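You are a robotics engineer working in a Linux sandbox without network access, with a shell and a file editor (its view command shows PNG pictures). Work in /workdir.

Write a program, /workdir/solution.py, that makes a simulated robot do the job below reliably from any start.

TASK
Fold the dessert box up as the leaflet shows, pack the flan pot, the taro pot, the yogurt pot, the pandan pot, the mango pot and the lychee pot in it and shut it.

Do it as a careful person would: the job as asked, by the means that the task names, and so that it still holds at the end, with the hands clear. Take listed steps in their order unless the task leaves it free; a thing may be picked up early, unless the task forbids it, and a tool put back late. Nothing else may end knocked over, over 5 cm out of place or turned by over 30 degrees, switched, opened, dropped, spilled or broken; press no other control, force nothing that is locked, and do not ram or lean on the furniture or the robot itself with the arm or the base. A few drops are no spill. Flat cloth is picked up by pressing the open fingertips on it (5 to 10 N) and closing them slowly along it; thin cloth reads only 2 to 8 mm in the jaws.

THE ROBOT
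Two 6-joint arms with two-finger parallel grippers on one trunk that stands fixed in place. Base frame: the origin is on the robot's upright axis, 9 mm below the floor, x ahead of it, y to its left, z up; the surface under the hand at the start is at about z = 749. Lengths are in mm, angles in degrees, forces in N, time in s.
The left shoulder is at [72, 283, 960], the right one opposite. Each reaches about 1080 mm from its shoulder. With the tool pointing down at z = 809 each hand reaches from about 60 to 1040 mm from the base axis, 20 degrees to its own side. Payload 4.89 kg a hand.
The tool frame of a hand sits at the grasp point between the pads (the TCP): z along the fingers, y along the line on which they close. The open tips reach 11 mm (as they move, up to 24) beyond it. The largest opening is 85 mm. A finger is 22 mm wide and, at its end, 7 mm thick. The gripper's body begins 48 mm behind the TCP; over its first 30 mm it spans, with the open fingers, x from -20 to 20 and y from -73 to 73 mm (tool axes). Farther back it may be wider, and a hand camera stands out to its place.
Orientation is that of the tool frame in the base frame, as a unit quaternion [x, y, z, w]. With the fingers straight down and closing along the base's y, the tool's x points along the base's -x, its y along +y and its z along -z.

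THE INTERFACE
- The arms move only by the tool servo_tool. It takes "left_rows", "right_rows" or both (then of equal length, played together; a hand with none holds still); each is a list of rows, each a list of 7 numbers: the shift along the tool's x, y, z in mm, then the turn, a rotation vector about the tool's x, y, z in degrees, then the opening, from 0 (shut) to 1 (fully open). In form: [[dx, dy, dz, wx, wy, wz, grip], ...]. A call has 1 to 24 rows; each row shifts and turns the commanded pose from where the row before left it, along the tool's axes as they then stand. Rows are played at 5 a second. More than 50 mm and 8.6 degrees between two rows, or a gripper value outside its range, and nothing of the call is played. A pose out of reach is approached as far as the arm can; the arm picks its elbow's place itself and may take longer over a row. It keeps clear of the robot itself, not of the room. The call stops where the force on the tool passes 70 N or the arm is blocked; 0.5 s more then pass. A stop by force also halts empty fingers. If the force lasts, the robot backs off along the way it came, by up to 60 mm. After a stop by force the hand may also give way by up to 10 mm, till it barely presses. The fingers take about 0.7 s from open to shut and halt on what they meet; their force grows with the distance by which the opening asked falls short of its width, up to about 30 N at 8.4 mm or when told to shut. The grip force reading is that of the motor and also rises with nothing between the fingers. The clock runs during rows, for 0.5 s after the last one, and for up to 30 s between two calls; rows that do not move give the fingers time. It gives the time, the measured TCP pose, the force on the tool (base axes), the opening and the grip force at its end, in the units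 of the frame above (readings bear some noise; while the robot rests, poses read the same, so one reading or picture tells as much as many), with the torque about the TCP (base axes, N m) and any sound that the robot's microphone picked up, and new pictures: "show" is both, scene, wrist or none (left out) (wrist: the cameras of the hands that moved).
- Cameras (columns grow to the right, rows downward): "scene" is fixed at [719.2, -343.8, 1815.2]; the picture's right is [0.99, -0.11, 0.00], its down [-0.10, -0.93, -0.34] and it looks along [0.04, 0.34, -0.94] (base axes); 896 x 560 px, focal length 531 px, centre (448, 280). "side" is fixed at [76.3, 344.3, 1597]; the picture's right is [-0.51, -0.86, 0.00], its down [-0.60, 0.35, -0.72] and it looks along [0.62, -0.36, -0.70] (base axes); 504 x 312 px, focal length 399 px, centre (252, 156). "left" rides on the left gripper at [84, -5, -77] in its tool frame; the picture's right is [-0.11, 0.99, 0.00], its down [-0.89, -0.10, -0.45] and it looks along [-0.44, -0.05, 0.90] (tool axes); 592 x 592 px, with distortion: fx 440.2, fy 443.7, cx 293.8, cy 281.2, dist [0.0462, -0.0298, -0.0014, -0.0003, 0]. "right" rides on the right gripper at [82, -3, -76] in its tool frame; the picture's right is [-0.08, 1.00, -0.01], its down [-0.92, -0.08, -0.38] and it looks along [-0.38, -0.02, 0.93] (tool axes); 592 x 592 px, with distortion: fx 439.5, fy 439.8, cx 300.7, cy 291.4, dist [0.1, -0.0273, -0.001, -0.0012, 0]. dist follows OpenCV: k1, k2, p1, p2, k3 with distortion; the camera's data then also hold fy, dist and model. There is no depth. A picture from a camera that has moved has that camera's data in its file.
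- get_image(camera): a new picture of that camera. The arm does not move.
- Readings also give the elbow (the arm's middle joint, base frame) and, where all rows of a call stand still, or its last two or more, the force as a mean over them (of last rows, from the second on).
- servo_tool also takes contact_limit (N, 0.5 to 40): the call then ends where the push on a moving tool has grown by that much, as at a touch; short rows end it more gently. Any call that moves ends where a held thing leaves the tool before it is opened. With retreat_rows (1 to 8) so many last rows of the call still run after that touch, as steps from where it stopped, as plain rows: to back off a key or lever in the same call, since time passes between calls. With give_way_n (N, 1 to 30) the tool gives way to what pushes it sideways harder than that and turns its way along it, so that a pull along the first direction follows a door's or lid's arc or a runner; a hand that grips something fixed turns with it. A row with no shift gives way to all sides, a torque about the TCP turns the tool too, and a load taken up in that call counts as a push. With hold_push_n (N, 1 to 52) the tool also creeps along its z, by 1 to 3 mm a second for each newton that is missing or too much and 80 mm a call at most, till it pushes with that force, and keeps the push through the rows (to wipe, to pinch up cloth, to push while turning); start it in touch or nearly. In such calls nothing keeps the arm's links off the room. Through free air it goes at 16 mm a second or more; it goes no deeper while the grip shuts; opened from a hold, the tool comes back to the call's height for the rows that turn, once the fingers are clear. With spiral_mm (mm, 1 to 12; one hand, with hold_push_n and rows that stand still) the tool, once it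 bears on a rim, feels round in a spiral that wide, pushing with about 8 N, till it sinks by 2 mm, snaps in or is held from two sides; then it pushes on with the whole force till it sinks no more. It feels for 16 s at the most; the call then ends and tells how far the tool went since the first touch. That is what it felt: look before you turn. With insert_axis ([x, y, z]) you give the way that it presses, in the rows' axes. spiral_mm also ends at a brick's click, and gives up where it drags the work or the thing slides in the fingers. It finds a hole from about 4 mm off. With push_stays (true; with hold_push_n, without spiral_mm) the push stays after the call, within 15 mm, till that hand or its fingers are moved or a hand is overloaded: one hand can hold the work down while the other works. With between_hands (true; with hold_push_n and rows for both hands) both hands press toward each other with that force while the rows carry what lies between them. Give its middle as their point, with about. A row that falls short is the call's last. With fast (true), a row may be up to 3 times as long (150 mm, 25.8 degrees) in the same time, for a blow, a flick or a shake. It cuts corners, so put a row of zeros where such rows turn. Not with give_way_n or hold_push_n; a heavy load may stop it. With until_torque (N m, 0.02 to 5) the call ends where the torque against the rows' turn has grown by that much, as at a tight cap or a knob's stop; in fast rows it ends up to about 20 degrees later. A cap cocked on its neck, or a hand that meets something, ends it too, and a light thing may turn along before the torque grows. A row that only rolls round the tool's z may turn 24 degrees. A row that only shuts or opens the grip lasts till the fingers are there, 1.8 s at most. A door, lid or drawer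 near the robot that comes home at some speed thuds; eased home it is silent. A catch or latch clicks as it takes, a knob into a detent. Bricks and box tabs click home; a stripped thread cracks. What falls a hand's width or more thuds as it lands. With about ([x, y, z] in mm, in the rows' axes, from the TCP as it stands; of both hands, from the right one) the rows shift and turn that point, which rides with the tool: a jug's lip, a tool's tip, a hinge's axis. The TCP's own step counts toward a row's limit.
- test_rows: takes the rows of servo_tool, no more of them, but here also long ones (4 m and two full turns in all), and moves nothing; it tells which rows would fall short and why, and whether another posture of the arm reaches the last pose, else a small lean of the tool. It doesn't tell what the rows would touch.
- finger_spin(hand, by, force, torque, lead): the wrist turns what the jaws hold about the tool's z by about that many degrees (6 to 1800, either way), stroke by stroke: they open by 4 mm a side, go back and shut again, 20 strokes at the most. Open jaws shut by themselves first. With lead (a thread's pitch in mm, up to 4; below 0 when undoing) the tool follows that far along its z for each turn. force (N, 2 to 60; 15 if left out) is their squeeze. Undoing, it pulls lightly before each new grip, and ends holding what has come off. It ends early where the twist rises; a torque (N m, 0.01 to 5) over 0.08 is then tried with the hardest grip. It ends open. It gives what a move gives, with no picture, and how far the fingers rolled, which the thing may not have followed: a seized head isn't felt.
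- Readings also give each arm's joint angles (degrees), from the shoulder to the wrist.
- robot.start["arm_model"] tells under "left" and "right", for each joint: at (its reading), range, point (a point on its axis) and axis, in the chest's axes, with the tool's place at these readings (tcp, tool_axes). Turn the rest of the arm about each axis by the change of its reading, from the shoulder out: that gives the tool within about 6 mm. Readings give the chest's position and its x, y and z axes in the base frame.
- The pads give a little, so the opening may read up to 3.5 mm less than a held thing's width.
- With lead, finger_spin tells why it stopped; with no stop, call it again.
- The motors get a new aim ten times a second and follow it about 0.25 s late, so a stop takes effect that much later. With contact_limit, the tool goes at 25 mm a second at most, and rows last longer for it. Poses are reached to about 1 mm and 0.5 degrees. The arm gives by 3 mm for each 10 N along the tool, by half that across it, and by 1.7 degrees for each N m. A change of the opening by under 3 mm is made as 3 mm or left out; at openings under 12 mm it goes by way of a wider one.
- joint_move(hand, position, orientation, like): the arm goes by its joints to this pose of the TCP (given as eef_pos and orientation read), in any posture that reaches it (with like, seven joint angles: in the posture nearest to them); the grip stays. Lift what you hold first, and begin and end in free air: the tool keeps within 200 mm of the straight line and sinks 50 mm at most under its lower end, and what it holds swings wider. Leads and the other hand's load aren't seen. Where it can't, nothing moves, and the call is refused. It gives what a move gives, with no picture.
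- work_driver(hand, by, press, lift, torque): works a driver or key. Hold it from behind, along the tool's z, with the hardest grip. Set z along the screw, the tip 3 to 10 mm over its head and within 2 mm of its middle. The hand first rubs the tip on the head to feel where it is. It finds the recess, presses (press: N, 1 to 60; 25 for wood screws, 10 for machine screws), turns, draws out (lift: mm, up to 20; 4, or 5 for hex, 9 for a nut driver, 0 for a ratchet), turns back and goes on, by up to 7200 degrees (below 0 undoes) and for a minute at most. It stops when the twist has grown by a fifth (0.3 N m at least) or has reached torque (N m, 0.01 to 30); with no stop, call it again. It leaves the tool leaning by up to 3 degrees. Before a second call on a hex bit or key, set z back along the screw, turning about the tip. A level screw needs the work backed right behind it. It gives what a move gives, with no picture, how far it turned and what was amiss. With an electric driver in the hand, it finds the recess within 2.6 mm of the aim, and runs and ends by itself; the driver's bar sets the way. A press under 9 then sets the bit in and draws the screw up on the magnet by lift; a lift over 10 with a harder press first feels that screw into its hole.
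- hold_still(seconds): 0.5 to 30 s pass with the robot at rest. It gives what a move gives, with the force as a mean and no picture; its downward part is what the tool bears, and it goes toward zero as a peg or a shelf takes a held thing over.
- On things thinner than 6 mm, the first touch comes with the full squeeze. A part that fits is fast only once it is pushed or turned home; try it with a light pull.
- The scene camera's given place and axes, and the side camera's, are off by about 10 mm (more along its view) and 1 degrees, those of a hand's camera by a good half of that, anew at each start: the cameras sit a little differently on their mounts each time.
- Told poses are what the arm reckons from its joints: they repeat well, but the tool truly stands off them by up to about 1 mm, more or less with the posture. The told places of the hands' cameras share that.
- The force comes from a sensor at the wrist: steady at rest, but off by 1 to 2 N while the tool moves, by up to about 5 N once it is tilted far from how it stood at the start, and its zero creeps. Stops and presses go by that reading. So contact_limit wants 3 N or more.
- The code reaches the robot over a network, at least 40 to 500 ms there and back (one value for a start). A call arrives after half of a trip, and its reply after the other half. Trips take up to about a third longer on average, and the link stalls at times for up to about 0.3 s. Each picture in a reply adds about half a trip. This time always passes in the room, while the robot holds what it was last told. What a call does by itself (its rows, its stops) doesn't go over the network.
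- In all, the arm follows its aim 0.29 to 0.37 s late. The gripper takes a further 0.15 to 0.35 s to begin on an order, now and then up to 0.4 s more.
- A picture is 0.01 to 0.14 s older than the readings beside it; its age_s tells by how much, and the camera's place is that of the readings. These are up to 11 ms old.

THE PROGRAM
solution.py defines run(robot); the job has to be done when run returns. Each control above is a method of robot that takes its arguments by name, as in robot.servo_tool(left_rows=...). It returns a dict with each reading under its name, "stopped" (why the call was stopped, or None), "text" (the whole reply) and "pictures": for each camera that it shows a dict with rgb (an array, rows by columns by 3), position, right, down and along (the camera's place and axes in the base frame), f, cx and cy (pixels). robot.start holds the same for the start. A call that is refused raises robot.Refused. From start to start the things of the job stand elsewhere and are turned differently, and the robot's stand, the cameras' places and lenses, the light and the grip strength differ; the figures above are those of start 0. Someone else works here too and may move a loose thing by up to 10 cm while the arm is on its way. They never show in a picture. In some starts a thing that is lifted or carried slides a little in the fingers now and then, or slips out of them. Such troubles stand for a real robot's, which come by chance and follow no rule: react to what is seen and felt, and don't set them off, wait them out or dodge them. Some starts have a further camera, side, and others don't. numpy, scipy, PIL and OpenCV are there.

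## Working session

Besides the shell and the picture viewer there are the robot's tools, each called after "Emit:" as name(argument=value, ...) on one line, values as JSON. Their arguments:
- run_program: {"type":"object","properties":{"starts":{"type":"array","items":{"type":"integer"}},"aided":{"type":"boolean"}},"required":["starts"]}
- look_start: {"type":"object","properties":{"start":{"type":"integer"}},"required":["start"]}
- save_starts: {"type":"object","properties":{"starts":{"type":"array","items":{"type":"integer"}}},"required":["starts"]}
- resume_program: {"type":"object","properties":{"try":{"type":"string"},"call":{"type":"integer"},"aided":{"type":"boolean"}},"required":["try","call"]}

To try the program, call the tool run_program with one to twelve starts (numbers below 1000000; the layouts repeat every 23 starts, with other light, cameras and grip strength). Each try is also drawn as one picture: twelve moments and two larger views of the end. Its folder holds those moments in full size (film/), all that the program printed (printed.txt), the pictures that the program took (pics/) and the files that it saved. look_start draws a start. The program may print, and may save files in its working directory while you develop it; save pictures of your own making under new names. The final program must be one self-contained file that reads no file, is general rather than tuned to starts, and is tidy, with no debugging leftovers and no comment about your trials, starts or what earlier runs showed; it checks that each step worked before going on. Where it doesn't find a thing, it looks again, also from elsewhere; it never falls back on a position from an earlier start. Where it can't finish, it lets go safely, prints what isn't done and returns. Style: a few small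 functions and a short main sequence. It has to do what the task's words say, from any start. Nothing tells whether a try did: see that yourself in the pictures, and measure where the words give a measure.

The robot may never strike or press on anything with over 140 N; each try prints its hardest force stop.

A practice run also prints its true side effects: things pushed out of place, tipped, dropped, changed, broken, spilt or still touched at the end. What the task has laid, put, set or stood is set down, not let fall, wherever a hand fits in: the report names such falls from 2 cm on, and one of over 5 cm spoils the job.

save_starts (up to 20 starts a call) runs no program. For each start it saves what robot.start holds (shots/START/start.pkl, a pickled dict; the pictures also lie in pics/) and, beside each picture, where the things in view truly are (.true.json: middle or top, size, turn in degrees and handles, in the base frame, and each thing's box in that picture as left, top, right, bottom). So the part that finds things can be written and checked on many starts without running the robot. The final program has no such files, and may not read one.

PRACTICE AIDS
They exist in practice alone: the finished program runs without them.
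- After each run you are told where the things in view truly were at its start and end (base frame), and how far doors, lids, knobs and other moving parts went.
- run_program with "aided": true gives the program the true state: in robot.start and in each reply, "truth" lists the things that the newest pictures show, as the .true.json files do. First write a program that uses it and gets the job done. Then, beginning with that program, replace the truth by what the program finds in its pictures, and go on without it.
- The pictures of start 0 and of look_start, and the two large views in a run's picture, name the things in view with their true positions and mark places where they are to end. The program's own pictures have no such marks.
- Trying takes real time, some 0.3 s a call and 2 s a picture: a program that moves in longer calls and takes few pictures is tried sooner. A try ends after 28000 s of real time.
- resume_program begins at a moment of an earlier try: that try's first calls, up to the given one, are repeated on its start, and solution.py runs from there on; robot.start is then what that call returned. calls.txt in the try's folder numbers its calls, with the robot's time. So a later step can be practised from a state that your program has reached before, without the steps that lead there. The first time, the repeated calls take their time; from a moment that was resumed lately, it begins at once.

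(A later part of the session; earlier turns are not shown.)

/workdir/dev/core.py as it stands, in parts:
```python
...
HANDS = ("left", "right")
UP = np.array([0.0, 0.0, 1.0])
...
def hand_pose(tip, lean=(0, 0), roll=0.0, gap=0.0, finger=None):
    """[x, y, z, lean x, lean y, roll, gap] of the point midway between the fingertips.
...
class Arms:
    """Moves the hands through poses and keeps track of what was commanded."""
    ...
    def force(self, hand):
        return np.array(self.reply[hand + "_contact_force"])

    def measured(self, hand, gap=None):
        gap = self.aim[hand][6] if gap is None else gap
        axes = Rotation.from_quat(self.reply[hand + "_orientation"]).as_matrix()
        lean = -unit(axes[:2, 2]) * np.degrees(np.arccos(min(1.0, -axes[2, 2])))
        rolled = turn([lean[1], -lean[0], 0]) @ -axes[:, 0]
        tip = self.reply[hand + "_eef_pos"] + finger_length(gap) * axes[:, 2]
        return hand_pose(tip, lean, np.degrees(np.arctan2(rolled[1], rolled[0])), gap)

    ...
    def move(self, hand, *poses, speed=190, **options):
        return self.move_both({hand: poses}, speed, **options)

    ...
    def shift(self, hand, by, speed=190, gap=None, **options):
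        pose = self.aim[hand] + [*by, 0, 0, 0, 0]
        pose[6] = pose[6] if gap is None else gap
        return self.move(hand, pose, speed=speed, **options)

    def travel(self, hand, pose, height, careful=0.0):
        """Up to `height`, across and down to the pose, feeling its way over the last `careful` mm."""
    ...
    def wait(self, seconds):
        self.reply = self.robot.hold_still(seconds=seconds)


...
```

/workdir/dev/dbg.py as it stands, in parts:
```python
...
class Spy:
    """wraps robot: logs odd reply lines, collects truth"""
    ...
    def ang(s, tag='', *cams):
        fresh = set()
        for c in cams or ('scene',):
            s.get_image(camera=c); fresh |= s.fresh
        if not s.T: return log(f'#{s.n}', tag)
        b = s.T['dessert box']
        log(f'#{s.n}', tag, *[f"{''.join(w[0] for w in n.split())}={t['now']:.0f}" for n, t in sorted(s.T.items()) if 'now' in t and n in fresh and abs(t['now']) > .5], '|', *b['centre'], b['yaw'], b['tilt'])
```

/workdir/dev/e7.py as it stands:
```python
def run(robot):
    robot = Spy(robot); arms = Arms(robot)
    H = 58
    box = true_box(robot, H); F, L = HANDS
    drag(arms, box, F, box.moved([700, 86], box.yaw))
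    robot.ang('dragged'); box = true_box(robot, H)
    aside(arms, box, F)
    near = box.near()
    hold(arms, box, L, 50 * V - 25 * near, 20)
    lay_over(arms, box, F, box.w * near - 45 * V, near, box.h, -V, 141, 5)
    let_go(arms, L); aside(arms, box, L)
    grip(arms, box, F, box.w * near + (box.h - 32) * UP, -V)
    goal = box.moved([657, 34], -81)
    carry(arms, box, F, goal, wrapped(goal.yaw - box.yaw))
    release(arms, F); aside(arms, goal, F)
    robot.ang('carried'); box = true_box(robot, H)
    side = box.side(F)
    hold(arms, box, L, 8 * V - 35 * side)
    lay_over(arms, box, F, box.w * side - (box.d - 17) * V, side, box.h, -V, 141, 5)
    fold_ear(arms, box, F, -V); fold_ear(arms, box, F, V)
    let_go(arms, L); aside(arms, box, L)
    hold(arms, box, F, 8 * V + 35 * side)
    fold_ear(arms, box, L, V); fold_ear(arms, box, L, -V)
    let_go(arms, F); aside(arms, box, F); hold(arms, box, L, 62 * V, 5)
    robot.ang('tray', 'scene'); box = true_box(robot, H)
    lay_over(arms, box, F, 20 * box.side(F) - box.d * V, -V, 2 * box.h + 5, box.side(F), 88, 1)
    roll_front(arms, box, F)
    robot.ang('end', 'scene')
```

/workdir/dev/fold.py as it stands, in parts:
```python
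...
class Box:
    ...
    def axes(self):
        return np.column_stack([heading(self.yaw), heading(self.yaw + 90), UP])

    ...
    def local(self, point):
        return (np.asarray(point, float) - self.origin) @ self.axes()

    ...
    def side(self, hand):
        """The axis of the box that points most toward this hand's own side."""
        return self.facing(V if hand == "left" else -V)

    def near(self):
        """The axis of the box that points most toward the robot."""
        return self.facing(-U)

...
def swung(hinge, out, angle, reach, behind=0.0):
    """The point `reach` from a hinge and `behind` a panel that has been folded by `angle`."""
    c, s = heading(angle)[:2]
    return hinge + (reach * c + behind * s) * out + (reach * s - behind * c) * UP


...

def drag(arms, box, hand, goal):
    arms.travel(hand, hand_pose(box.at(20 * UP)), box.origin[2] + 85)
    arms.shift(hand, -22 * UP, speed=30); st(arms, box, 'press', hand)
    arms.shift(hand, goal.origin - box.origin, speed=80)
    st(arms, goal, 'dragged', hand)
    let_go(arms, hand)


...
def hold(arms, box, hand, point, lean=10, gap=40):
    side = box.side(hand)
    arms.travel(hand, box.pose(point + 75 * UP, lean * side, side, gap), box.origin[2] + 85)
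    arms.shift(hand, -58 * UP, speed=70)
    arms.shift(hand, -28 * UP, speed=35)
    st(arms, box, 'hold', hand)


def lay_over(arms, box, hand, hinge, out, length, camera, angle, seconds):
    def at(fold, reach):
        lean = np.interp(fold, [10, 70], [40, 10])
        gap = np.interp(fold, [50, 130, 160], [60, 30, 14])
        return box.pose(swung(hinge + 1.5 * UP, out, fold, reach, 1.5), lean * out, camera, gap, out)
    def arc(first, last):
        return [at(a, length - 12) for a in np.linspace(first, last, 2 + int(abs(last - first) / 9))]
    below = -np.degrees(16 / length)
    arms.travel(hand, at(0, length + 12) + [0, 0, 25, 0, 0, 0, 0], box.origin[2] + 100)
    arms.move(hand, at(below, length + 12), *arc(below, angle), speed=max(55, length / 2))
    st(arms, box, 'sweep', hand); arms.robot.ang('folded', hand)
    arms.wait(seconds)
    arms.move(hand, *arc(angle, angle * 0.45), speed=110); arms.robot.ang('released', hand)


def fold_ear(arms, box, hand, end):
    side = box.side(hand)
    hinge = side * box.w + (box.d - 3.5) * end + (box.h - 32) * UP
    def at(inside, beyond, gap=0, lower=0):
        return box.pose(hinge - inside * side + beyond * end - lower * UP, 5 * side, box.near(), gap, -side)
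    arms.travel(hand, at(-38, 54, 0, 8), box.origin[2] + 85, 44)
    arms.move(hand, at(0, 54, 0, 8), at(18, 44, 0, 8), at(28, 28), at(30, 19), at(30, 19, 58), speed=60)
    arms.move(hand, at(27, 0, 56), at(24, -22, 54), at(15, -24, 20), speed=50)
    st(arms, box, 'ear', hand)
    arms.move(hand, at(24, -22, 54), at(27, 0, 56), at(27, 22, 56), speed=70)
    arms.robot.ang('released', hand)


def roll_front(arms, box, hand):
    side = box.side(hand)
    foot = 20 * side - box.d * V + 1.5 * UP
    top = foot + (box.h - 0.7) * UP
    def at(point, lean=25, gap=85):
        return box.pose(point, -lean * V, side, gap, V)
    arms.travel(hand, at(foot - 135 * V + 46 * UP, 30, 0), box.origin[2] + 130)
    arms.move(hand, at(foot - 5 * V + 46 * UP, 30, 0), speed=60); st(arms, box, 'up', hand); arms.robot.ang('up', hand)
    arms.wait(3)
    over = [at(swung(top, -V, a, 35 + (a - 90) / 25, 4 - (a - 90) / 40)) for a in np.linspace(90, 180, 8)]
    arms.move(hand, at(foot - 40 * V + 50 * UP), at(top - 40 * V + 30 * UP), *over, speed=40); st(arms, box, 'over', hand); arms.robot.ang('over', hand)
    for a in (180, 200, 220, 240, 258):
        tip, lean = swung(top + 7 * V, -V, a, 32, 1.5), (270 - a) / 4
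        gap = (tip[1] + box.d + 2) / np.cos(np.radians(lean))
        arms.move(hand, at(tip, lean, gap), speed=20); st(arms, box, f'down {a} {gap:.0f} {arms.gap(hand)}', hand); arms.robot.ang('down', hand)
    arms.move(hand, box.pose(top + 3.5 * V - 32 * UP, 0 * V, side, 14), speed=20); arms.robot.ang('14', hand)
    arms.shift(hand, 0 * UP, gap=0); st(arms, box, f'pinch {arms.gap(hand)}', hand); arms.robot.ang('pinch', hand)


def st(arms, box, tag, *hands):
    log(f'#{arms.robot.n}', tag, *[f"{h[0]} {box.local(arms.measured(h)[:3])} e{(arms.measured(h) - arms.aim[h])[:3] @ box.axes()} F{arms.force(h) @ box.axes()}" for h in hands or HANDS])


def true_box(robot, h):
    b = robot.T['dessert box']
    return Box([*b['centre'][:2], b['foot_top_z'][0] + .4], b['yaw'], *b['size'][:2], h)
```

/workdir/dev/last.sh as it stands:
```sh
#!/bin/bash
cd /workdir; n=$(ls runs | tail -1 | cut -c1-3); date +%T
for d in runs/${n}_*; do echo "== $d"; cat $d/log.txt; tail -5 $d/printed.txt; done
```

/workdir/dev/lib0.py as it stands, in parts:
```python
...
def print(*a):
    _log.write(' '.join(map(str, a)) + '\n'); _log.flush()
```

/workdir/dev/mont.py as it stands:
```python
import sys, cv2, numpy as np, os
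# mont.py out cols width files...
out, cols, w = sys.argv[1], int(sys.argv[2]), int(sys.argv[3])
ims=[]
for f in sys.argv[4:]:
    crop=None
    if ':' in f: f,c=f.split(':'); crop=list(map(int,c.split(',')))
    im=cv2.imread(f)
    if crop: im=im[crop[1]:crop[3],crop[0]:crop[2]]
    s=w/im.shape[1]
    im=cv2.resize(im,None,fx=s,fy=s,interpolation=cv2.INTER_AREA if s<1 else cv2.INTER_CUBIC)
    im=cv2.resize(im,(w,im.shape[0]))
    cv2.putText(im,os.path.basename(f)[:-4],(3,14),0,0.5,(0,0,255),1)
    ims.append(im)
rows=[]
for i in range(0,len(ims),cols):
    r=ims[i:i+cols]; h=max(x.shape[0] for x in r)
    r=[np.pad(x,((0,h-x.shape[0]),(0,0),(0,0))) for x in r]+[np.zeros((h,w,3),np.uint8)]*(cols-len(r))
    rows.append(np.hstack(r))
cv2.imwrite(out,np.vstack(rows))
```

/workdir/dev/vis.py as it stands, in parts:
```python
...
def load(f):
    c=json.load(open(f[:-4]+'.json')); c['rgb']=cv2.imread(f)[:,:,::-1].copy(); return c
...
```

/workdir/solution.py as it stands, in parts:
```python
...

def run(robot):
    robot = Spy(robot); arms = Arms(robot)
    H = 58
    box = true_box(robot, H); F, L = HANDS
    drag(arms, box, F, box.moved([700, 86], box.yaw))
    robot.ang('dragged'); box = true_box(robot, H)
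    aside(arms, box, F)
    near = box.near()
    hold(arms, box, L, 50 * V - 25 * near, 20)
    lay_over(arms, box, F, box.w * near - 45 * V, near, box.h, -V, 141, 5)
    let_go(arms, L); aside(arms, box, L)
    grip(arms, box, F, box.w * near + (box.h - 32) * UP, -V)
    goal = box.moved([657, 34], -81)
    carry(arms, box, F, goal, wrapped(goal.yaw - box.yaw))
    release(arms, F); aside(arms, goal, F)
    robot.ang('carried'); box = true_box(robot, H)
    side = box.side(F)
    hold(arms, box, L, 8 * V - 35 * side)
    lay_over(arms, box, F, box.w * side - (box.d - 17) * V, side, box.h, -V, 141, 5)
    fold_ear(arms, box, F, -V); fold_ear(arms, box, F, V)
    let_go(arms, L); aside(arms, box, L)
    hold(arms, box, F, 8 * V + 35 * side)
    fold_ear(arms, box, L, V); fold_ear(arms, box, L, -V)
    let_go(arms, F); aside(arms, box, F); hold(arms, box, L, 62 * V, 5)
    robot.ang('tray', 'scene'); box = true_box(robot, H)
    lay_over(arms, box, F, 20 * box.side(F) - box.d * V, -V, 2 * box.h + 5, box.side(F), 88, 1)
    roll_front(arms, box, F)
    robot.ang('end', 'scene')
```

Emit:
run_program(starts=[5], aided=true)

```text
start 5: the program crashed; ended at 191 s after 82 calls; force stops 0; side effects: flan box is still touched; flan box inner is still touched; flan box back is still touched; picture: runs/020_start5/film.png
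truly, at the start (base frame, mm): dessert box middle [745.0, 86.0, 749.0], turned -179.0 degrees; flan pot middle [864.0, 311.0, 759.0], turned 110.0 degrees; dessert box inside top [745.0, 84.0, 750.0], turned -179.0 degrees; taro pot middle [1004.0, -367.0, 759.0], turned 124.0 degrees; yogurt pot middle [767.0, 504.0, 759.0], turned -109.0 degrees; pandan pot middle [782.0, -376.0, 759.0], turned 27.0 degrees; mango pot middle [740.0, -295.0, 759.0], turned -49.0 degrees; lychee pot middle [705.0, 376.0, 759.0], turned 24.0 degrees; dessert box right lid wing middle [631.0, -118.0, 749.0], turned to 0.0 degrees (shut 90.0, open 0.0); dessert box right back ear middle [619.0, -15.0, 749.0], turned to 0.0 degrees (shut 90.0, open 0.0); dessert box right front ear middle [616.0, 184.0, 749.0], turned to -0.0 degrees (shut 90.0, open 0.0); dessert box lid middle [747.0, -113.0, 749.0], turned to -0.0 degrees (shut 90.0, open 0.0); dessert box lid flap middle [748.0, -205.0, 749.0], turned to 0.0 degrees (shut 90.0, open 0.0); dessert box right side middle [617.0, 85.0, 749.0], turned to -0.0 degrees (shut 90.0, open 0.0); dessert box back wall middle [746.0, -16.0, 749.0], turned to -0.0 degrees (shut 90.0, open 0.0); dessert box inner wall middle [743.0, 252.0, 749.0], turned to -0.0 degrees (shut 90.0, open 0.0)
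truly, at the end (base frame, mm): dessert box middle [659.0, 34.0, 749.0], turned -81.0 degrees; flan pot middle [864.0, 311.0, 759.0], turned 110.0 degrees; dessert box inside top [660.0, 34.0, 750.0], turned -81.0 degrees; taro pot middle [1004.0, -367.0, 759.0], turned 124.0 degrees; yogurt pot middle [767.0, 504.0, 759.0], turned -109.0 degrees; pandan pot middle [782.0, -376.0, 759.0], turned 27.0 degrees; mango pot middle [740.0, -295.0, 759.0], turned -49.0 degrees; lychee pot middle [705.0, 376.0, 759.0], turned 24.0 degrees; dessert box back wall middle [759.0, 50.0, 749.0], turned to 0.0 degrees (shut 90.0, open 0.0); dessert box inner wall middle [548.0, 16.0, 832.0], turned to 5.3 degrees (shut 90.0, open 0.0); dessert box right back ear middle [742.0, -31.0, 783.0], turned to 85.6 degrees (shut 90.0, open 0.0); dessert box wall top middle [558.0, 18.0, 802.0], turned to 5.8 degrees (shut 90.0, open 0.0); dessert box left back ear middle [720.0, 121.0, 783.0], turned to 82.1 degrees (shut 90.0, open 0.0); dessert box front wall middle [573.0, 20.0, 774.0], turned to 61.1 degrees (shut 90.0, open 0.0); dessert box left front ear middle [573.0, 98.0, 784.0], turned to 80.7 degrees (shut 90.0, open 0.0); dessert box right side middle [675.0, -70.0, 777.0], turned to 76.4 degrees (shut 90.0, open 0.0)
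truly, parts that move: dessert box right lid wing turns from 90 (shut) to 0 (open) degrees: 0 at the start, 0 to 0 on the way, 0 at the end; dessert box right back ear turns from 90 (shut) to 0 (open) degrees: 0 at the start, -1.6 to 169.9 on the way, 85.6 at the end; dessert box right front ear turns from 90 (shut) to 0 (open) degrees: -0 at the start, -1.6 to 154.1 on the way, 81.3 at the end; dessert box lid turns from 90 (shut) to 0 (open) degrees: -0 at the start, -0.2 to -0 on the way, 0 at the end; dessert box lid flap turns from 90 (shut) to 0 (open) degrees: 0 at the start, 0 to 0 on the way, 0 at the end; dessert box right side turns from 90 (shut) to 0 (open) degrees: -0 at the start, -0 to 135.1 on the way, 76.4 at the end; dessert box back wall turns from 90 (shut) to 0 (open) degrees: -0 at the start, -0.5 to 0.2 on the way, 0 at the end; dessert box inner wall turns from 90 (shut) to 0 (open) degrees: -0 at the start, -0 to 7.4 on the way, 5.3 at the end
Traceback (most recent call last):
  File "solution.py", line 341, in run
    roll_front(arms, box, F)
    ~~~~~~~~~~^^^^^^^^^^^^^^
  File "solution.py", line 293, in roll_front
    arms.travel(hand, at(foot - 135 * V + 46 * UP, 30, 0), box.origin[2] + 130)
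    ~~~~~~~~~~~^^^^^^^^^^^^^^^^^^^^^^^^^^^^^^^^^^^^^^^^^^^^^^^^^^^^^^^^^^^^^^^^
  File "solution.py", line 115, in travel
    raise Trouble(f"the {hand} hand did not get to its place")
<run_path>.Trouble: the left hand did not get to its place
```

```bash
cd /workdir && dev/last.sh
```

```text
04:21:54
== runs/020_start5
#2 press l [-0.4 -0.   2.7] e[-0.4 -0.   4.7] F[ 2.2 -0.8  8.7]
#3 dragged l [-3.1  0.5  2.7] e[-3.1  0.5  4.7] F[-3.9  0.8  6.7]
#5 dragged | 709.0 86.0 749.0 -178.0 0
#9 hold r [-25.7  50.4   5.3] e[-0.7  0.4 16.3] F[ 4.7  3.2 31.1]
#12 sweep l [ 52.6 -44.8  36.4] e[0.8 0.2 2.7] F[ 2.  -0.1  3.7]
#13 folded rbe=-1 rfe=-1 rs=135 | 710.0 86.0 749.0 -178.0 0
#16 released rbe=-1 rfe=-1 rs=79 | 710.0 86.0 749.0 -178.0 0
   >>#17 stopped in row 3 (right hand): the held thing left the tool; the commanded pose is now the measured one
#22 grip 2.7 l [98.6  0.1 26.3] e[0.1 0.1 0.3] F[0.4 0.3 0.9]
#23 carried l [99.2 -0.8 26.5] e[ 0.7 -0.8  0.5] F[-1.2 -3.7  3.1]
want [657.   34.  747.4] -81
#27 carried rbe=-1 rfe=-1 rs=79 | 656.0 34.0 749.0 -81.0 0
#30 hold r [35.3  8.9  3.4] e[ 0.3  0.9 14.4] F[ 1.  -3.4 28.4]
#33 sweep l [-52.5 -56.4  35.5] e[-0.6 -0.4  1.8] F[-1.7 -1.7  5.5]
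#34 folded lfe=-4 ls=137 rbe=-1 rfe=-1 rs=79 | 657.0 34.0 749.0 -81.0 0
#37 released lfe=-1 ls=80 rbe=-1 rfe=-1 rs=79 | 657.0 34.0 749.0 -81.0 0
#41 ear l [-93.3 -45.7  23.8] e[ 0.1 -0.2 -1.4] F[-0.2 -0.7 -1.2]
#43 released lfe=81 ls=77 rbe=-1 rfe=-1 rs=79 | 657.0 34.0 749.0 -81.0 0
#47 ear l [-93.1  44.8  23. ] e[ 0.4 -0.7 -2.2] F[-0.2  1.1 -0.9]
#49 released lbe=82 ls=77 rbe=-1 rfe=-1 rs=79 | 658.0 34.0 749.0 -81.0 0
   >>#50 stopped in row 3 (right hand): the held thing left the tool; the commanded pose is now the measured one
#55 hold l [-34.6   9.    3.9] e[ 0.4  1.  14.9] F[-3.9 -3.9 29.4]
#59 ear r [95.1 45.6 25. ] e[ 1.6  0.1 -0.2] F[ 2.6 -0.4 -1.3]
#61 released lbe=82 lfe=81 ls=77 rbe=86 rs=76 | 658.0 33.0 749.0 -81.0 0
#65 ear r [ 93.8 -45.4  24.3] e[ 0.4  0.1 -0.9] F[ 0.5 -0.8 -1.3]
#67 released lbe=82 lfe=81 ls=77 rfe=81 rs=76 | 659.0 33.0 749.0 -81.0 0
   >>#68 stopped in row 3 (left hand): the held thing left the tool; the commanded pose is now the measured one
#73 hold r [-0.2 61.7  2.3] e[-0.2 -0.3 13.3] F[ 1.1 -3.4 26.8]
#74 tray lbe=82 lfe=81 ls=77 rbe=86 rfe=81 rs=76 | 658.0 33.0 749.0 -81.0 0
   >>#76 left hand out of reach, approached as far as the arm can: row 24 (row 24: the arm would meet the other arm; short by 5.0 mm and 1.0 degrees)
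   >>#77 left hand out of reach, approached as far as the arm can: row 1 (row 1: the arm would meet the other arm; short by 7.0 mm and 0.0 degrees)
#77 sweep l [-20.6 -88.8 106.8] e[0. 0. 0.] F[ 1.6 -1.7 -0.7]
#78 folded fw=62 iw=7 lbe=82 lfe=81 rbe=86 rs=76 wt=8 | 658.0 34.0 749.0 -81.0 0
   >>#80 left hand out of reach, approached as far as the arm can: row 1 (row 1: the arm would meet the other arm; short by 17.0 mm and 1.0 degrees)
#81 released fw=63 iw=7 lbe=82 lfe=81 rbe=86 rs=76 wt=8 | 659.0 34.0 749.0 -81.0 0
   >>#82 left hand out of reach, approached as far as the arm can: row 1 (row 1: the arm would meet the other arm; short by 18.0 mm and 0.0 degrees)
    arms.travel(hand, at(foot - 135 * V + 46 * UP, 30, 0), box.origin[2] + 130)
    ~~~~~~~~~~~^^^^^^^^^^^^^^^^^^^^^^^^^^^^^^^^^^^^^^^^^^^^^^^^^^^^^^^^^^^^^^^^
  File "solution.py", line 115, in travel
    raise Trouble(f"the {hand} hand did not get to its place")
<run_path>.Trouble: the left hand did not get to its place
```

```bash
cd /workdir && ls runs/020_start5/film && python3 dev/mont.py tmp/a.png 1 800 runs/020_start5/film/11_*.png && python3 -c "
import pickle
s=pickle.load(open('shots/5/start.pkl','rb'))
for h in ('left','right'): print(h, s['arm_model'][h])
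" | cut -c1-1500
```

```text
00_0s.png
01_15s.png
02_28s.png
03_47s.png
04_63s.png
05_79s.png
06_93s.png
07_112s.png
08_127s.png
09_153s.png
10_172s.png
11_191s.png
left {'at': [6.42, -1.05, 0.0, 108.07, 107.07, 90.01, 6.4], 'range': [[-170.0, 170.0], [-95.0, 112.0], [0.0, 0.0], [2.0, 164.0], [-66.0, 273.0], [-170.0, 170.0], [-175.0, 175.0]], 'point': [[60.0, 420.0, 0.0], [44.6, 282.9, 0.0], [44.6, 282.9, 0.0], [51.5, 413.9, 424.9], [423.9, 372.0, 310.2], [409.7, 245.8, 310.2], [509.2, 234.6, 210.3]], 'axis': [[0.0, 0.0, -1.0], [0.1118, 0.9937, 0.0], [0.0, 0.0, 0.0], [0.1118, 0.9937, 0.0], [-0.1118, -0.9937, 0.0], [0.9937, -0.1118, 0.0008], [-0.0009, 0.0, 1.0]], 'slides': [False, False, False, False, False, False, False], 'tcp': [509.3, 234.6, 68.2], 'tool_axes': [[-1.0, 0.0004, -0.0009], [0.0004, 1.0, 0.0], [0.0009, 0.0, -1.0]]}
right {'at': [15.44, 9.18, 0.0, 101.31, 110.49, 89.93, 15.34], 'range': [[-170.0, 170.0], [-95.0, 112.0], [0.0, 0.0], [2.0, 164.0], [-66.0, 273.0], [-170.0, 170.0], [-175.0, 175.0]], 'point': [[60.0, -420.0, 0.0], [23.3, -287.0, 0.0], [23.3, -287.0, 0.0], [123.5, -395.2, 419.6], [477.5, -297.4, 282.4], [443.6, -175.0, 282.4], [540.0, -148.3, 182.4]], 'axis': [[0.0, 0.0, 1.0], [-0.2663, 0.9639, 0.0], [0.0, 0.0, 0.0], [-0.2663, 0.9639, 0.0], [0.2663, -0.9639, 0.0], [-0.9639, -0.2663, -0.0001], [-0.0002, 0.0011, -1.0]], 'slides': [False, False, False, False, False, False, False], 'tcp': [540.0, -148.1, 40.3], 'tool_axes': [[-1.0, -0.0018, 0.0002], [-0.0018, 1.0, 0.0011], [-0.0002, 0.0011, -1.0]]}
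```

View /workdir/tmp/a.png

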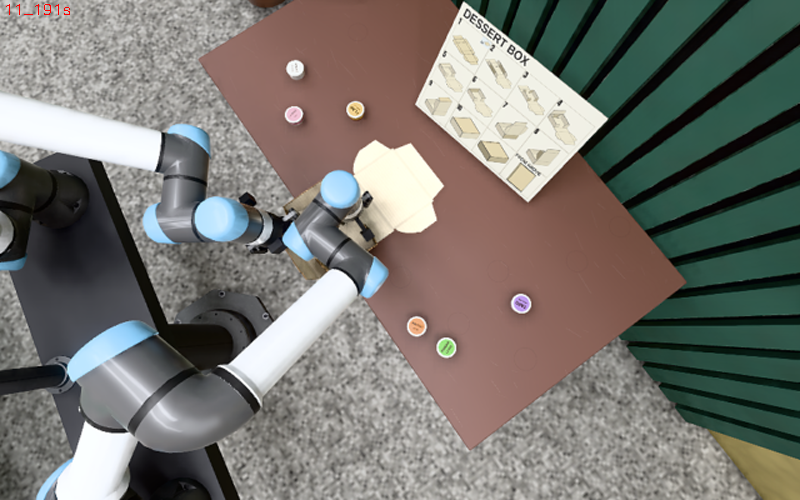

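```bash
cd /workdir && python3 - <<'EOF'
s=open('dev/fold.py').read()
s=s.replace("foot = 20 * side - box.d","foot = 40 * side - box.d")
s=s.replace("[10, 70], [40, 10])","[10, 70], [40, 10 if length < 70 else 25])")
open('dev/fold.py','w').write(s)
open('dev/e8.py','w').write('''

def run(robot):
    robot = Spy(robot); arms = Arms(robot)
    H = 58
    robot.ang('tray', 'scene'); box = true_box(robot, H); F, L = HANDS
    hold(arms, box, L, 62 * V - 14 * box.side(L), 17)
    lay_over(arms, box, F, 40 * box.side(F) - box.d * V, -V, 2 * box.h + 5, box.side(F), 92, 1)
    roll_front(arms, box, F)
    robot.ang('end', 'scene')
''')
EOF
cat dev/core.py dev/dbg.py dev/fold.py dev/e8.py > solution.py
```

```text
(no output)
```

Emit:
resume_program(try="020_start5", call=70, aided=true)

```text
start 5: the program ran to its end; ended at 220 s after 33 calls; force stops 0; side effects: flan box is still touched; flan box roll is still touched; flan box inner is still touched; flan box back is still touched; picture: runs/021_start5/film.png
truly, at the start (base frame, mm): dessert box middle [745.0, 86.0, 749.0], turned -179.0 degrees; flan pot middle [864.0, 311.0, 759.0], turned 110.0 degrees; dessert box inside top [745.0, 84.0, 750.0], turned -179.0 degrees; taro pot middle [1004.0, -367.0, 759.0], turned 124.0 degrees; yogurt pot middle [767.0, 504.0, 759.0], turned -109.0 degrees; pandan pot middle [782.0, -376.0, 759.0], turned 27.0 degrees; mango pot middle [740.0, -295.0, 759.0], turned -49.0 degrees; lychee pot middle [705.0, 376.0, 759.0], turned 24.0 degrees; dessert box right lid wing middle [631.0, -118.0, 749.0], turned to 0.0 degrees (shut 90.0, open 0.0); dessert box right back ear middle [619.0, -15.0, 749.0], turned to 0.0 degrees (shut 90.0, open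 0.0); dessert box right front ear middle [616.0, 184.0, 749.0], turned to -0.0 degrees (shut 90.0, open 0.0); dessert box lid middle [747.0, -113.0, 749.0], turned to -0.0 degrees (shut 90.0, open 0.0); dessert box lid flap middle [748.0, -205.0, 749.0], turned to 0.0 degrees (shut 90.0, open 0.0); dessert box right side middle [617.0, 85.0, 749.0], turned to -0.0 degrees (shut 90.0, open 0.0); dessert box back wall middle [746.0, -16.0, 749.0], turned to -0.0 degrees (shut 90.0, open 0.0); dessert box inner wall middle [743.0, 252.0, 749.0], turned to -0.0 degrees (shut 90.0, open 0.0)
truly, at the end (base frame, mm): dessert box middle [660.0, 33.0, 749.0], turned -81.0 degrees; flan pot middle [864.0, 311.0, 759.0], turned 110.0 degrees; dessert box inside top [662.0, 33.0, 750.0], turned -81.0 degrees; taro pot middle [1004.0, -367.0, 759.0], turned 124.0 degrees; yogurt pot middle [767.0, 504.0, 759.0], turned -109.0 degrees; pandan pot middle [782.0, -376.0, 759.0], turned 27.0 degrees; mango pot middle [740.0, -295.0, 759.0], turned -49.0 degrees; lychee pot middle [705.0, 376.0, 759.0], turned 24.0 degrees; dessert box wall top middle [590.0, 21.0, 809.0], turned to 33.8 degrees (shut 90.0, open 0.0); dessert box back wall middle [761.0, 50.0, 749.0], turned to -0.0 degrees (shut 90.0, open 0.0); dessert box inner wall middle [619.0, 26.0, 808.0], turned to 65.1 degrees (shut 90.0, open 0.0); dessert box left front ear middle [591.0, 97.0, 780.0], turned to 113.8 degrees (shut 90.0, open 0.0); dessert box front wall middle [588.0, 21.0, 778.0], turned to 89.7 degrees (shut 90.0, open 0.0); dessert box left back ear middle [721.0, 117.0, 780.0], turned to 82.0 degrees (shut 90.0, open 0.0); dessert box right back ear middle [743.0, -27.0, 780.0], turned to 85.5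 degrees (shut 90.0, open 0.0); dessert box left side middle [644.0, 133.0, 777.0], turned to 83.7 degrees (shut 90.0, open 0.0)
truly, parts that move: dessert box right lid wing turns from 90 (shut) to 0 (open) degrees: 0 at the start, 0 to 0 on the way, 0 at the end; dessert box right back ear turns from 90 (shut) to 0 (open) degrees: 0 at the start, -1.6 to 169.9 on the way, 85.5 at the end; dessert box right front ear turns from 90 (shut) to 0 (open) degrees: -0 at the start, -1.6 to 154.1 on the way, 81.3 at the end; dessert box lid turns from 90 (shut) to 0 (open) degrees: -0 at the start, -0.2 to -0 on the way, 0 at the end; dessert box lid flap turns from 90 (shut) to 0 (open) degrees: 0 at the start, 0 to 0 on the way, 0 at the end; dessert box right side turns from 90 (shut) to 0 (open) degrees: -0 at the start, -0 to 135.1 on the way, 75.5 at the end; dessert box back wall turns from 90 (shut) to 0 (open) degrees: -0 at the start, -0.5 to 0.2 on the way, -0 at the end; dessert box inner wall turns from 90 (shut) to 0 (open) degrees: -0 at the start, -2.4 to 65.1 on the way, 65.1 at the end
```

```bash
cd /workdir && dev/last.sh
```

```text
04:33:58
== runs/021_start5
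#1 tray lfe=81 ls=77 rbe=86 rfe=81 rs=76 | 658.0 33.0 749.0 -81.0 0
#4 hold r [-14.   62.    4.7] e[ 0.   0.  15.7] F[ 1.2 -4.5 31.2]
#7 sweep l [-40.1 -51.4 120.3] e[-0.1 -0.7  0.4] F[ 0.4 -1.8  1. ]
#8 folded fw=84 iw=7 lbe=82 lfe=88 ls=76 rbe=86 wt=8 | 659.0 34.0 749.0 -81.0 0
#11 released fw=43 iw=1 lbe=82 lfe=81 ls=76 rbe=86 wt=1 | 659.0 34.0 749.0 -81.0 0
#13 up l [-40.1 -78.8  56.7] e[-0.1 -0.8  9.2] F[-0.4 -4.8 18.9]
#14 up fw=88 iw=-2 lbe=82 lfe=89 ls=75 rbe=86 wt=2 | 662.0 34.0 749.0 -81.0 0
#17 over l [-39.6 -73.1  51.3] e[ 0.4 -0.2  8.7] F[-1.  -0.8 15.3]
#18 over fw=95 iw=19 lbe=82 lfe=116 ls=77 rbe=86 wt=49 | 662.0 34.0 749.0 -81.0 0
#19 down 180 44 45.6 l [-39.9 -55.9  57.1] e[ 0.1 -1.4  5.3] F[-0.1 -2.2  8.6]
#20 down fw=94 iw=21 lbe=82 lfe=119 ls=80 rbe=86 wt=56 | 662.0 34.0 749.0 -81.0 0
#21 down 200 42 43.3 l [-39.8 -54.4  57.3] e[ 0.2  0.8 14.3] F[-2.8 -2.8 27.6]
#22 down fw=94 iw=24 lbe=82 lfe=120 ls=81 rbe=86 wt=57 | 662.0 34.0 749.0 -81.0 0
#23 down 220 35 38.0 l [-39.6 -53.5  57.7] e[ 0.4  4.2 22.2] F[-5.8  1.7 42.6]
#24 down fw=94 iw=32 lbe=82 lfe=121 ls=82 rbe=86 wt=54 | 662.0 34.0 749.0 -81.0 0
#25 down 240 27 30.0 l [-39.4 -51.9  58.9] e[ 0.6  9.9 28.8] F[-5.4 15.6 53.2]
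#26 down fw=93 iw=49 lbe=82 lfe=119 ls=82 rbe=86 wt=42 | 662.0 34.0 749.0 -81.0 0
#27 down 258 17 28.5 l [-39.  -52.8  58.8] e[ 1.  13.6 31.4] F[-5.3 19.5 57.4]
#28 down fw=93 iw=60 lbe=82 lfe=118 ls=83 rbe=86 wt=34 | 661.0 33.0 749.0 -81.0 0
#30 14 fw=90 iw=63 lbe=82 lfe=115 ls=83 rbe=86 wt=34 | 661.0 33.0 749.0 -81.0 0
#31 pinch 26.2 l [-38.9 -56.5  60.3] e[ 1.1 13.  33.5] F[-5.8 17.7 63.7]
#32 pinch fw=90 iw=65 lbe=82 lfe=114 ls=84 rbe=86 wt=34 | 661.0 33.0 749.0 -81.0 0
#33 end fw=90 iw=65 lbe=82 lfe=114 ls=84 rbe=86 wt=34 | 660.0 33.0 749.0 -81.0 0
```

```bash
cd /workdir && python3 - <<'EOF'
s=open('dev/fold.py').read()
a=s.index('def lay_over'); b=s.index('    for a in (180, 200')
s=s[:a]+'''def lay_over(arms, box, hand, hinge, out, length, camera, angle, seconds):
    hinge = hinge + 1.5 * UP
    def at(fold, reach):
        lean = np.interp(fold, [10, 70], [40, 10 if length < 70 else 25])
        gap = np.interp(fold, [50, 130, 160], [60, 30, 20])
        return box.pose(swung(hinge, out, fold, reach, 1.5), lean * out, camera, gap, out)
    def arc(first, last):
        return [at(a, length - 12) for a in np.linspace(first, last, 2 + int(abs(last - first) / 9))]
    def reached():
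        pose = arms.measured(hand)
        pad = box.local(2 * pose[:3] - hand_pose(pose[:3], pose[3:5], *pose[5:], box.axes() @ out)[:3]) - hinge
        return np.degrees(np.arctan2(pad[2], pad @ out)) % 360
    below = -np.degrees(16 / length)
    arms.travel(hand, at(0, length + 12) + [0, 0, 25, 0, 0, 0, 0], box.origin[2] + 100)
    arms.move(hand, at(below, length + 12), *arc(below, angle + 3), speed=max(55, length / 2))
    for _ in range(5):
        st(arms, box, f'sweep {reached():.0f}', hand); arms.robot.ang('folded', hand)
        if reached() > angle - 2 or np.linalg.norm(arms.force(hand)) > 35:
            break
        arms.shift(hand, -min(6, angle - reached() + 2) * UP, speed=20)
    arms.wait(seconds)
    arms.move(hand, *arc(angle, angle * 0.5), speed=80); arms.robot.ang('released', hand)


def fold_ear(arms, box, hand, end):
    side = box.side(hand)
    hinge = side * box.w + (box.d - 3.5) * end
    def at(inside, beyond, gap=0, z=box.h - 32, lean=3):
        return box.pose(hinge - inside * side + beyond * end + z * UP, lean * side, box.near(), gap, -side)
    low = [at(*p, 0, 9, 15) for p in ((-72, 26), (-55, 44), (-30, 54), (0, 54), (18, 44))]
    arms.travel(hand, low[0], box.origin[2] + 85, 50)
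    arms.move(hand, *low, speed=60); st(arms, box, 'low', hand); arms.robot.ang('low', hand)
    arms.move(hand, at(28, 28), at(30, 19), at(30, 19, 54), speed=60)
    arms.move(hand, at(27, 0, 52), at(24, -22, 50), at(15, -24, 17), speed=50)
    st(arms, box, 'ear', hand)
    arms.move(hand, at(24, -22, 50), at(27, 0, 52), at(27, 22, 52), speed=70)
    arms.robot.ang('released', hand)


def roll_front(arms, box, hand):
    side = box.side(hand)
    foot = 40 * side - box.d * V + 1.5 * UP
    top = foot + (box.h - 0.7) * UP
    def at(point, lean, gap=70):
        return box.pose(point, -lean * V, side, gap, V)
    arms.travel(hand, at(swung(foot, -V, 22, 2 * box.h + 35), 45), box.origin[2] + 130)
    up = [at(swung(foot, -V, a, box.h + 38, 4), 45) for a in np.linspace(30, 90, 7)]
    arms.move(hand, *up, speed=70); st(arms, box, 'up', hand); arms.robot.ang('up', hand)
    for a in (120, 150, 180):
        arms.move(hand, *[at(swung(top, -V, b, 38, 4), 45 - (b - 90) / 4.5) for b in (a - 15, a)], speed=40); st(arms, box, 'over', hand); arms.robot.ang('over', hand)
'''+s[b:]
s=s.replace("arms.robot.ang('down', hand)\n","arms.robot.ang('down', hand)\n        if arms.force(hand)[2] > 25: return\n")
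open('dev/fold.py','w').write(s)
s=open('dev/e7.py').read()
s=s.replace('141, 5','157, 4').replace("hold(arms, box, L, 62 * V, 5)","hold(arms, box, L, 62 * V - 14 * box.side(L), 17)").replace("20 * box.side(F) - box.d * V, -V, 2 * box.h + 5, box.side(F), 88","40 * box.side(F) - box.d * V, -V, 2 * box.h + 5, box.side(F), 90")
open('dev/e7.py','w').write(s)
a=s.index("    drag(arms"); b=s.index("    lay_over(")
open('dev/e8.py','w').write(s[:a].replace("    box = true_box","    robot.ang('start'); box = true_box")+"    near = box.near(); arms.aim[L][2] -= 16.3\n"+s[b:])
EOF
cat dev/core.py dev/dbg.py dev/fold.py dev/e8.py > solution.py
```

```text
(no output)
```

Emit:
resume_program(try="020_start5", call=9, aided=true)

```text
start 5: the program ran to its end; ended at 225 s after 108 calls; force stops 0; side effects: flan box is still touched; flan box front is still touched; flan box inner is still touched; flan box back is still touched; picture: runs/022_start5/film.png
truly, at the start (base frame, mm): dessert box middle [745.0, 86.0, 749.0], turned -179.0 degrees; flan pot middle [864.0, 311.0, 759.0], turned 110.0 degrees; dessert box inside top [745.0, 84.0, 750.0], turned -179.0 degrees; taro pot middle [1004.0, -367.0, 759.0], turned 124.0 degrees; yogurt pot middle [767.0, 504.0, 759.0], turned -109.0 degrees; pandan pot middle [782.0, -376.0, 759.0], turned 27.0 degrees; mango pot middle [740.0, -295.0, 759.0], turned -49.0 degrees; lychee pot middle [705.0, 376.0, 759.0], turned 24.0 degrees; dessert box right lid wing middle [631.0, -118.0, 749.0], turned to 0.0 degrees (shut 90.0, open 0.0); dessert box right back ear middle [619.0, -15.0, 749.0], turned to 0.0 degrees (shut 90.0, open 0.0); dessert box right front ear middle [616.0, 184.0, 749.0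], turned to -0.0 degrees (shut 90.0, open 0.0); dessert box lid middle [747.0, -113.0, 749.0], turned to -0.0 degrees (shut 90.0, open 0.0); dessert box lid flap middle [748.0, -205.0, 749.0], turned to 0.0 degrees (shut 90.0, open 0.0); dessert box right side middle [617.0, 85.0, 749.0], turned to -0.0 degrees (shut 90.0, open 0.0); dessert box back wall middle [746.0, -16.0, 749.0], turned to -0.0 degrees (shut 90.0, open 0.0); dessert box inner wall middle [743.0, 252.0, 749.0], turned to -0.0 degrees (shut 90.0, open 0.0)
truly, at the end (base frame, mm): dessert box middle [662.0, 33.0, 749.0], turned -81.0 degrees; flan pot middle [864.0, 311.0, 759.0], turned 110.0 degrees; dessert box inside top [664.0, 34.0, 750.0], turned -81.0 degrees; taro pot middle [1004.0, -367.0, 759.0], turned 124.0 degrees; yogurt pot middle [767.0, 504.0, 759.0], turned -109.0 degrees; pandan pot middle [782.0, -376.0, 759.0], turned 27.0 degrees; mango pot middle [740.0, -295.0, 759.0], turned -49.0 degrees; lychee pot middle [705.0, 376.0, 759.0], turned 24.0 degrees; dessert box left front ear middle [582.0, 90.0, 777.0], turned to 89.6 degrees (shut 90.0, open 0.0); dessert box wall top middle [592.0, 22.0, 806.0], turned to 95.8 degrees (shut 90.0, open 0.0); dessert box inner wall middle [605.0, 24.0, 779.0], turned to 65.3 degrees (shut 90.0, open 0.0); dessert box front wall middle [589.0, 22.0, 778.0], turned to 89.0 degrees (shut 90.0, open 0.0); dessert box back wall middle [763.0, 50.0, 749.0], turned to 0.0 degrees (shut 90.0, open 0.0); dessert box left back ear middle [722.0, 113.0, 777.0], turned to 85.3 degrees (shut 90.0, open 0.0); dessert box right back ear middle [745.0, -23.0, 777.0], turned to 84.6 degrees (shut 90.0, open 0.0); dessert box left side middle [646.0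, 131.0, 778.0], turned to 90.0 degrees (shut 90.0, open 0.0)
truly, parts that move: dessert box right lid wing turns from 90 (shut) to 0 (open) degrees: 0 at the start, 0 to 0 on the way, 0 at the end; dessert box right back ear turns from 90 (shut) to 0 (open) degrees: 0 at the start, -73.5 to 159.2 on the way, 84.6 at the end; dessert box right front ear turns from 90 (shut) to 0 (open) degrees: -0 at the start, -73.5 to 157.3 on the way, 81.4 at the end; dessert box lid turns from 90 (shut) to 0 (open) degrees: -0 at the start, -0.3 to -0 on the way, 0 at the end; dessert box lid flap turns from 90 (shut) to 0 (open) degrees: 0 at the start, 0 to 0 on the way, 0 at the end; dessert box right side turns from 90 (shut) to 0 (open) degrees: -0 at the start, -0 to 159.6 on the way, 83.6 at the end; dessert box back wall turns from 90 (shut) to 0 (open) degrees: -0 at the start, -1.2 to 0.3 on the way, 0 at the end; dessert box inner wall turns from 90 (shut) to 0 (open) degrees: -0 at the start, -0 to 65.3 on the way, 65.3 at the end
```

```bash
cd /workdir && dev/last.sh
```

```text
04:40:33
== runs/022_start5
#1 start | 709.0 86.0 749.0 -178.0 0
#4 sweep 148 l [ 46.8 -44.7  29.1] e[0.9 0.3 8.7] F[ 8.1 -2.9 18.6]
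#5 folded rbe=-28 rfe=-28 rs=148 | 710.0 86.0 749.0 -178.0 0
#6 sweep 159 l [ 45.  -44.7  19.7] e[-0.9  0.3  5.3] F[ 4.  -2.  11.9]
#7 folded rbe=-71 rfe=-71 rs=159 | 710.0 86.0 749.0 -178.0 0
#10 released rfe=-40 rs=92 | 710.0 86.0 749.0 -178.0 0
#15 grip 2.7 l [96.7  0.4 25.1] e[-1.8  0.4 -0.9] F[0.3 0.4 0.2]
#16 carried l [99.4  1.8 25.6] e[ 0.9  1.8 -0.4] F[-2.2 -6.9  3.1]
want [657.   34.  747.4] -81
#20 carried rbe=-40 rfe=-40 rs=90 | 659.0 33.0 749.0 -81.0 0
#23 hold r [33.7  8.2  3.6] e[-1.3  0.2 14.6] F[-0.5 -5.1 29. ]
#26 sweep 147 l [-47.5 -53.9  30.1] e[-1.6  2.1  9.7] F[-7.3 -3.4 17.7]
#27 folded lfe=-28 ls=147 rbe=-40 rfe=-40 rs=90 | 659.0 33.0 749.0 -81.0 0
#28 sweep 157 l [-45.9 -53.9  21.2] e[0.1 2.1 6.8] F[-3.8 -1.8 10.5]
#29 folded lfe=-67 ls=158 rbe=-40 rfe=-40 rs=90 | 659.0 33.0 749.0 -81.0 0
#32 released lfe=-39 ls=92 rbe=-40 rfe=-40 rs=90 | 660.0 33.0 749.0 -81.0 0
#35 low l [ -79.5 -112.1   10.2] e[1.  1.4 1.2] F[-1.7 -1.1 -0.3]
#36 low lfe=38 ls=92 rbe=-40 rs=90 | 660.0 33.0 749.0 -81.0 0
#38 ear l [-91.4 -44.4  26.1] e[0.6 1.1 0.5] F[-2.1 -1.4 -1.9]
#40 released lfe=84 ls=85 rbe=-40 rfe=-40 rs=90 | 660.0 33.0 749.0 -81.0 0
#43 low l [-80.4 115.3   9.4] e[0.1 1.8 0.4] F[-1.3 -0.3 -0.5]
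#44 low lbe=40 ls=88 rbe=-40 rs=90 | 660.0 33.0 749.0 -81.0 0
#46 ear l [-91.9  47.3  27.3] e[0.1 1.8 1.7] F[-2.3 -0.3  1.2]
#48 released lbe=85 ls=85 rbe=-40 rfe=-40 rs=90 | 661.0 33.0 749.0 -81.0 0
   >>#49 stopped in row 3 (right hand): the held thing left the tool; the commanded pose is now the measured one
#54 hold l [-35.2   8.8   4. ] e[-0.2  0.8 15. ] F[-3.7 -4.1 30.2]
#57 low r [ 80.8 113.5   9.2] e[ 0.3 -0.   0.2] F[0.6 0.7 0.5]
#58 low lbe=85 lfe=84 ls=85 rbe=37 rs=91 | 660.0 33.0 749.0 -81.0 0
#60 ear r [92.2 45.5 25.6] e[0.2 0.  0.1] F[-0.1  0.2  0. ]
#62 released lbe=85 lfe=84 ls=85 rbe=85 rs=83 | 661.0 33.0 749.0 -81.0 0
#65 low r [  80.1 -113.8    9.3] e[-0.4 -0.3  0.3] F[ 0.9 -0.5 -0.1]
#66 low lbe=85 lfe=84 ls=85 rfe=38 | 661.0 33.0 749.0 -81.0 0
#68 ear r [ 92.6 -45.7  25.3] e[ 0.7 -0.2 -0.3] F[ 0.8 -0.7 -1.7]
#70 released lbe=85 lfe=84 ls=85 rfe=81 rs=85 | 661.0 33.0 749.0 -81.0 0
   >>#71 stopped in row 3 (left hand): the held thing left the tool; the commanded pose is now the measured one
#76 hold r [-14.5  62.7   5. ] e[-0.5  0.7 16. ] F[ 1.5 -6.3 30.7]
#77 tray lbe=85 lfe=84 ls=85 rbe=85 rfe=81 rs=85 | 661.0 33.0 749.0 -81.0 0
#80 sweep 92 l [-40.  -49.4 119.9] e[-0.  -0.5  0.2] F[ 0.9 -1.7  0.4]
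#81 folded fw=85 iw=7 lbe=85 lfe=89 ls=84 rbe=85 wt=8 | 661.0 33.0 749.0 -81.0 0
#84 released fw=45 iw=2 lbe=85 lfe=84 ls=84 rbe=85 wt=2 | 661.0 33.0 749.0 -81.0 0
#86 up l [ -40.  -101.7   72.9] e[0.  0.1 0.2] F[ 0.5 -2.1 -1. ]
#87 up fw=88 iw=3 lbe=85 lfe=89 ls=84 rbe=85 wt=4 | 662.0 33.0 749.0 -81.0 0
#88 over l [-40.2 -85.5  73.5] e[-0.2 -0.5  1.5] F[ 0.9 -4.2  2.8]
#89 over fw=91 iw=11 lbe=85 lfe=95 ls=84 rbe=85 wt=13 | 662.0 33.0 749.0 -81.0 0
#90 over l [-40.  -71.9  64.8] e[0.  0.  1.9] F[ 1.4 -2.9  3.4]
#91 over fw=91 iw=13 lbe=85 lfe=101 ls=84 rbe=85 wt=39 | 662.0 33.0 749.0 -81.0 0
#92 over l [-39.9 -66.9  51.8] e[ 0.1 -0.1  3.8] F[ 0.6 -2.   6.7]
#93 over fw=91 iw=24 lbe=85 lfe=101 ls=84 rbe=85 wt=57 | 662.0 34.0 749.0 -81.0 0
#94 down 180 44 44.5 l [-40.1 -54.6  53.4] e[-0.1 -0.1  1.6] F[ 1.3 -0.9  2.6]
#95 down fw=91 iw=21 lbe=85 lfe=97 ls=86 rbe=85 wt=68 | 662.0 34.0 749.0 -81.0 0
#96 down 200 42 42.2 l [-40.2 -54.9  46.5] e[-0.2  0.4  3.5] F[-0.1 -1.   6.7]
#97 down fw=91 iw=37 lbe=85 lfe=96 ls=86 rbe=85 wt=68 | 662.0 34.0 749.0 -81.0 0
#98 down 220 35 35.7 l [-40.3 -57.2  37.5] e[-0.3  0.6  1.9] F[-0.2  0.5  3.9]
#99 down fw=89 iw=36 lbe=85 lfe=91 ls=89 rbe=85 wt=90 | 662.0 34.0 749.0 -81.0 0
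#100 down 240 27 25.8 l [-40.1 -60.9  33.5] e[-0.1  1.   3.4] F[0.2 2.9 5.5]
#101 down fw=89 iw=46 lbe=85 lfe=90 ls=90 rbe=85 wt=97 | 662.0 34.0 749.0 -81.0 0
#102 down 258 17 18.2 l [-40.1 -64.2  31.2] e[-0.1  2.2  3.9] F[0.5 2.7 5.9]
#103 down fw=89 iw=64 lbe=85 lfe=90 ls=90 rbe=85 wt=97 | 662.0 34.0 749.0 -81.0 0
#105 14 fw=89 iw=64 lbe=85 lfe=90 ls=90 rbe=85 wt=96 | 662.0 33.0 749.0 -81.0 0
#106 pinch 18.2 l [-40.  -64.5  31.8] e[-0.  5.  5.] F[-0.4  8.4  7.1]
#107 pinch fw=89 iw=65 lbe=85 lfe=90 ls=90 rbe=85 wt=96 | 662.0 33.0 749.0 -81.0 0
#108 end fw=89 iw=65 lbe=85 lfe=90 ls=90 rbe=85 wt=96 | 662.0 33.0 749.0 -81.0 0
```

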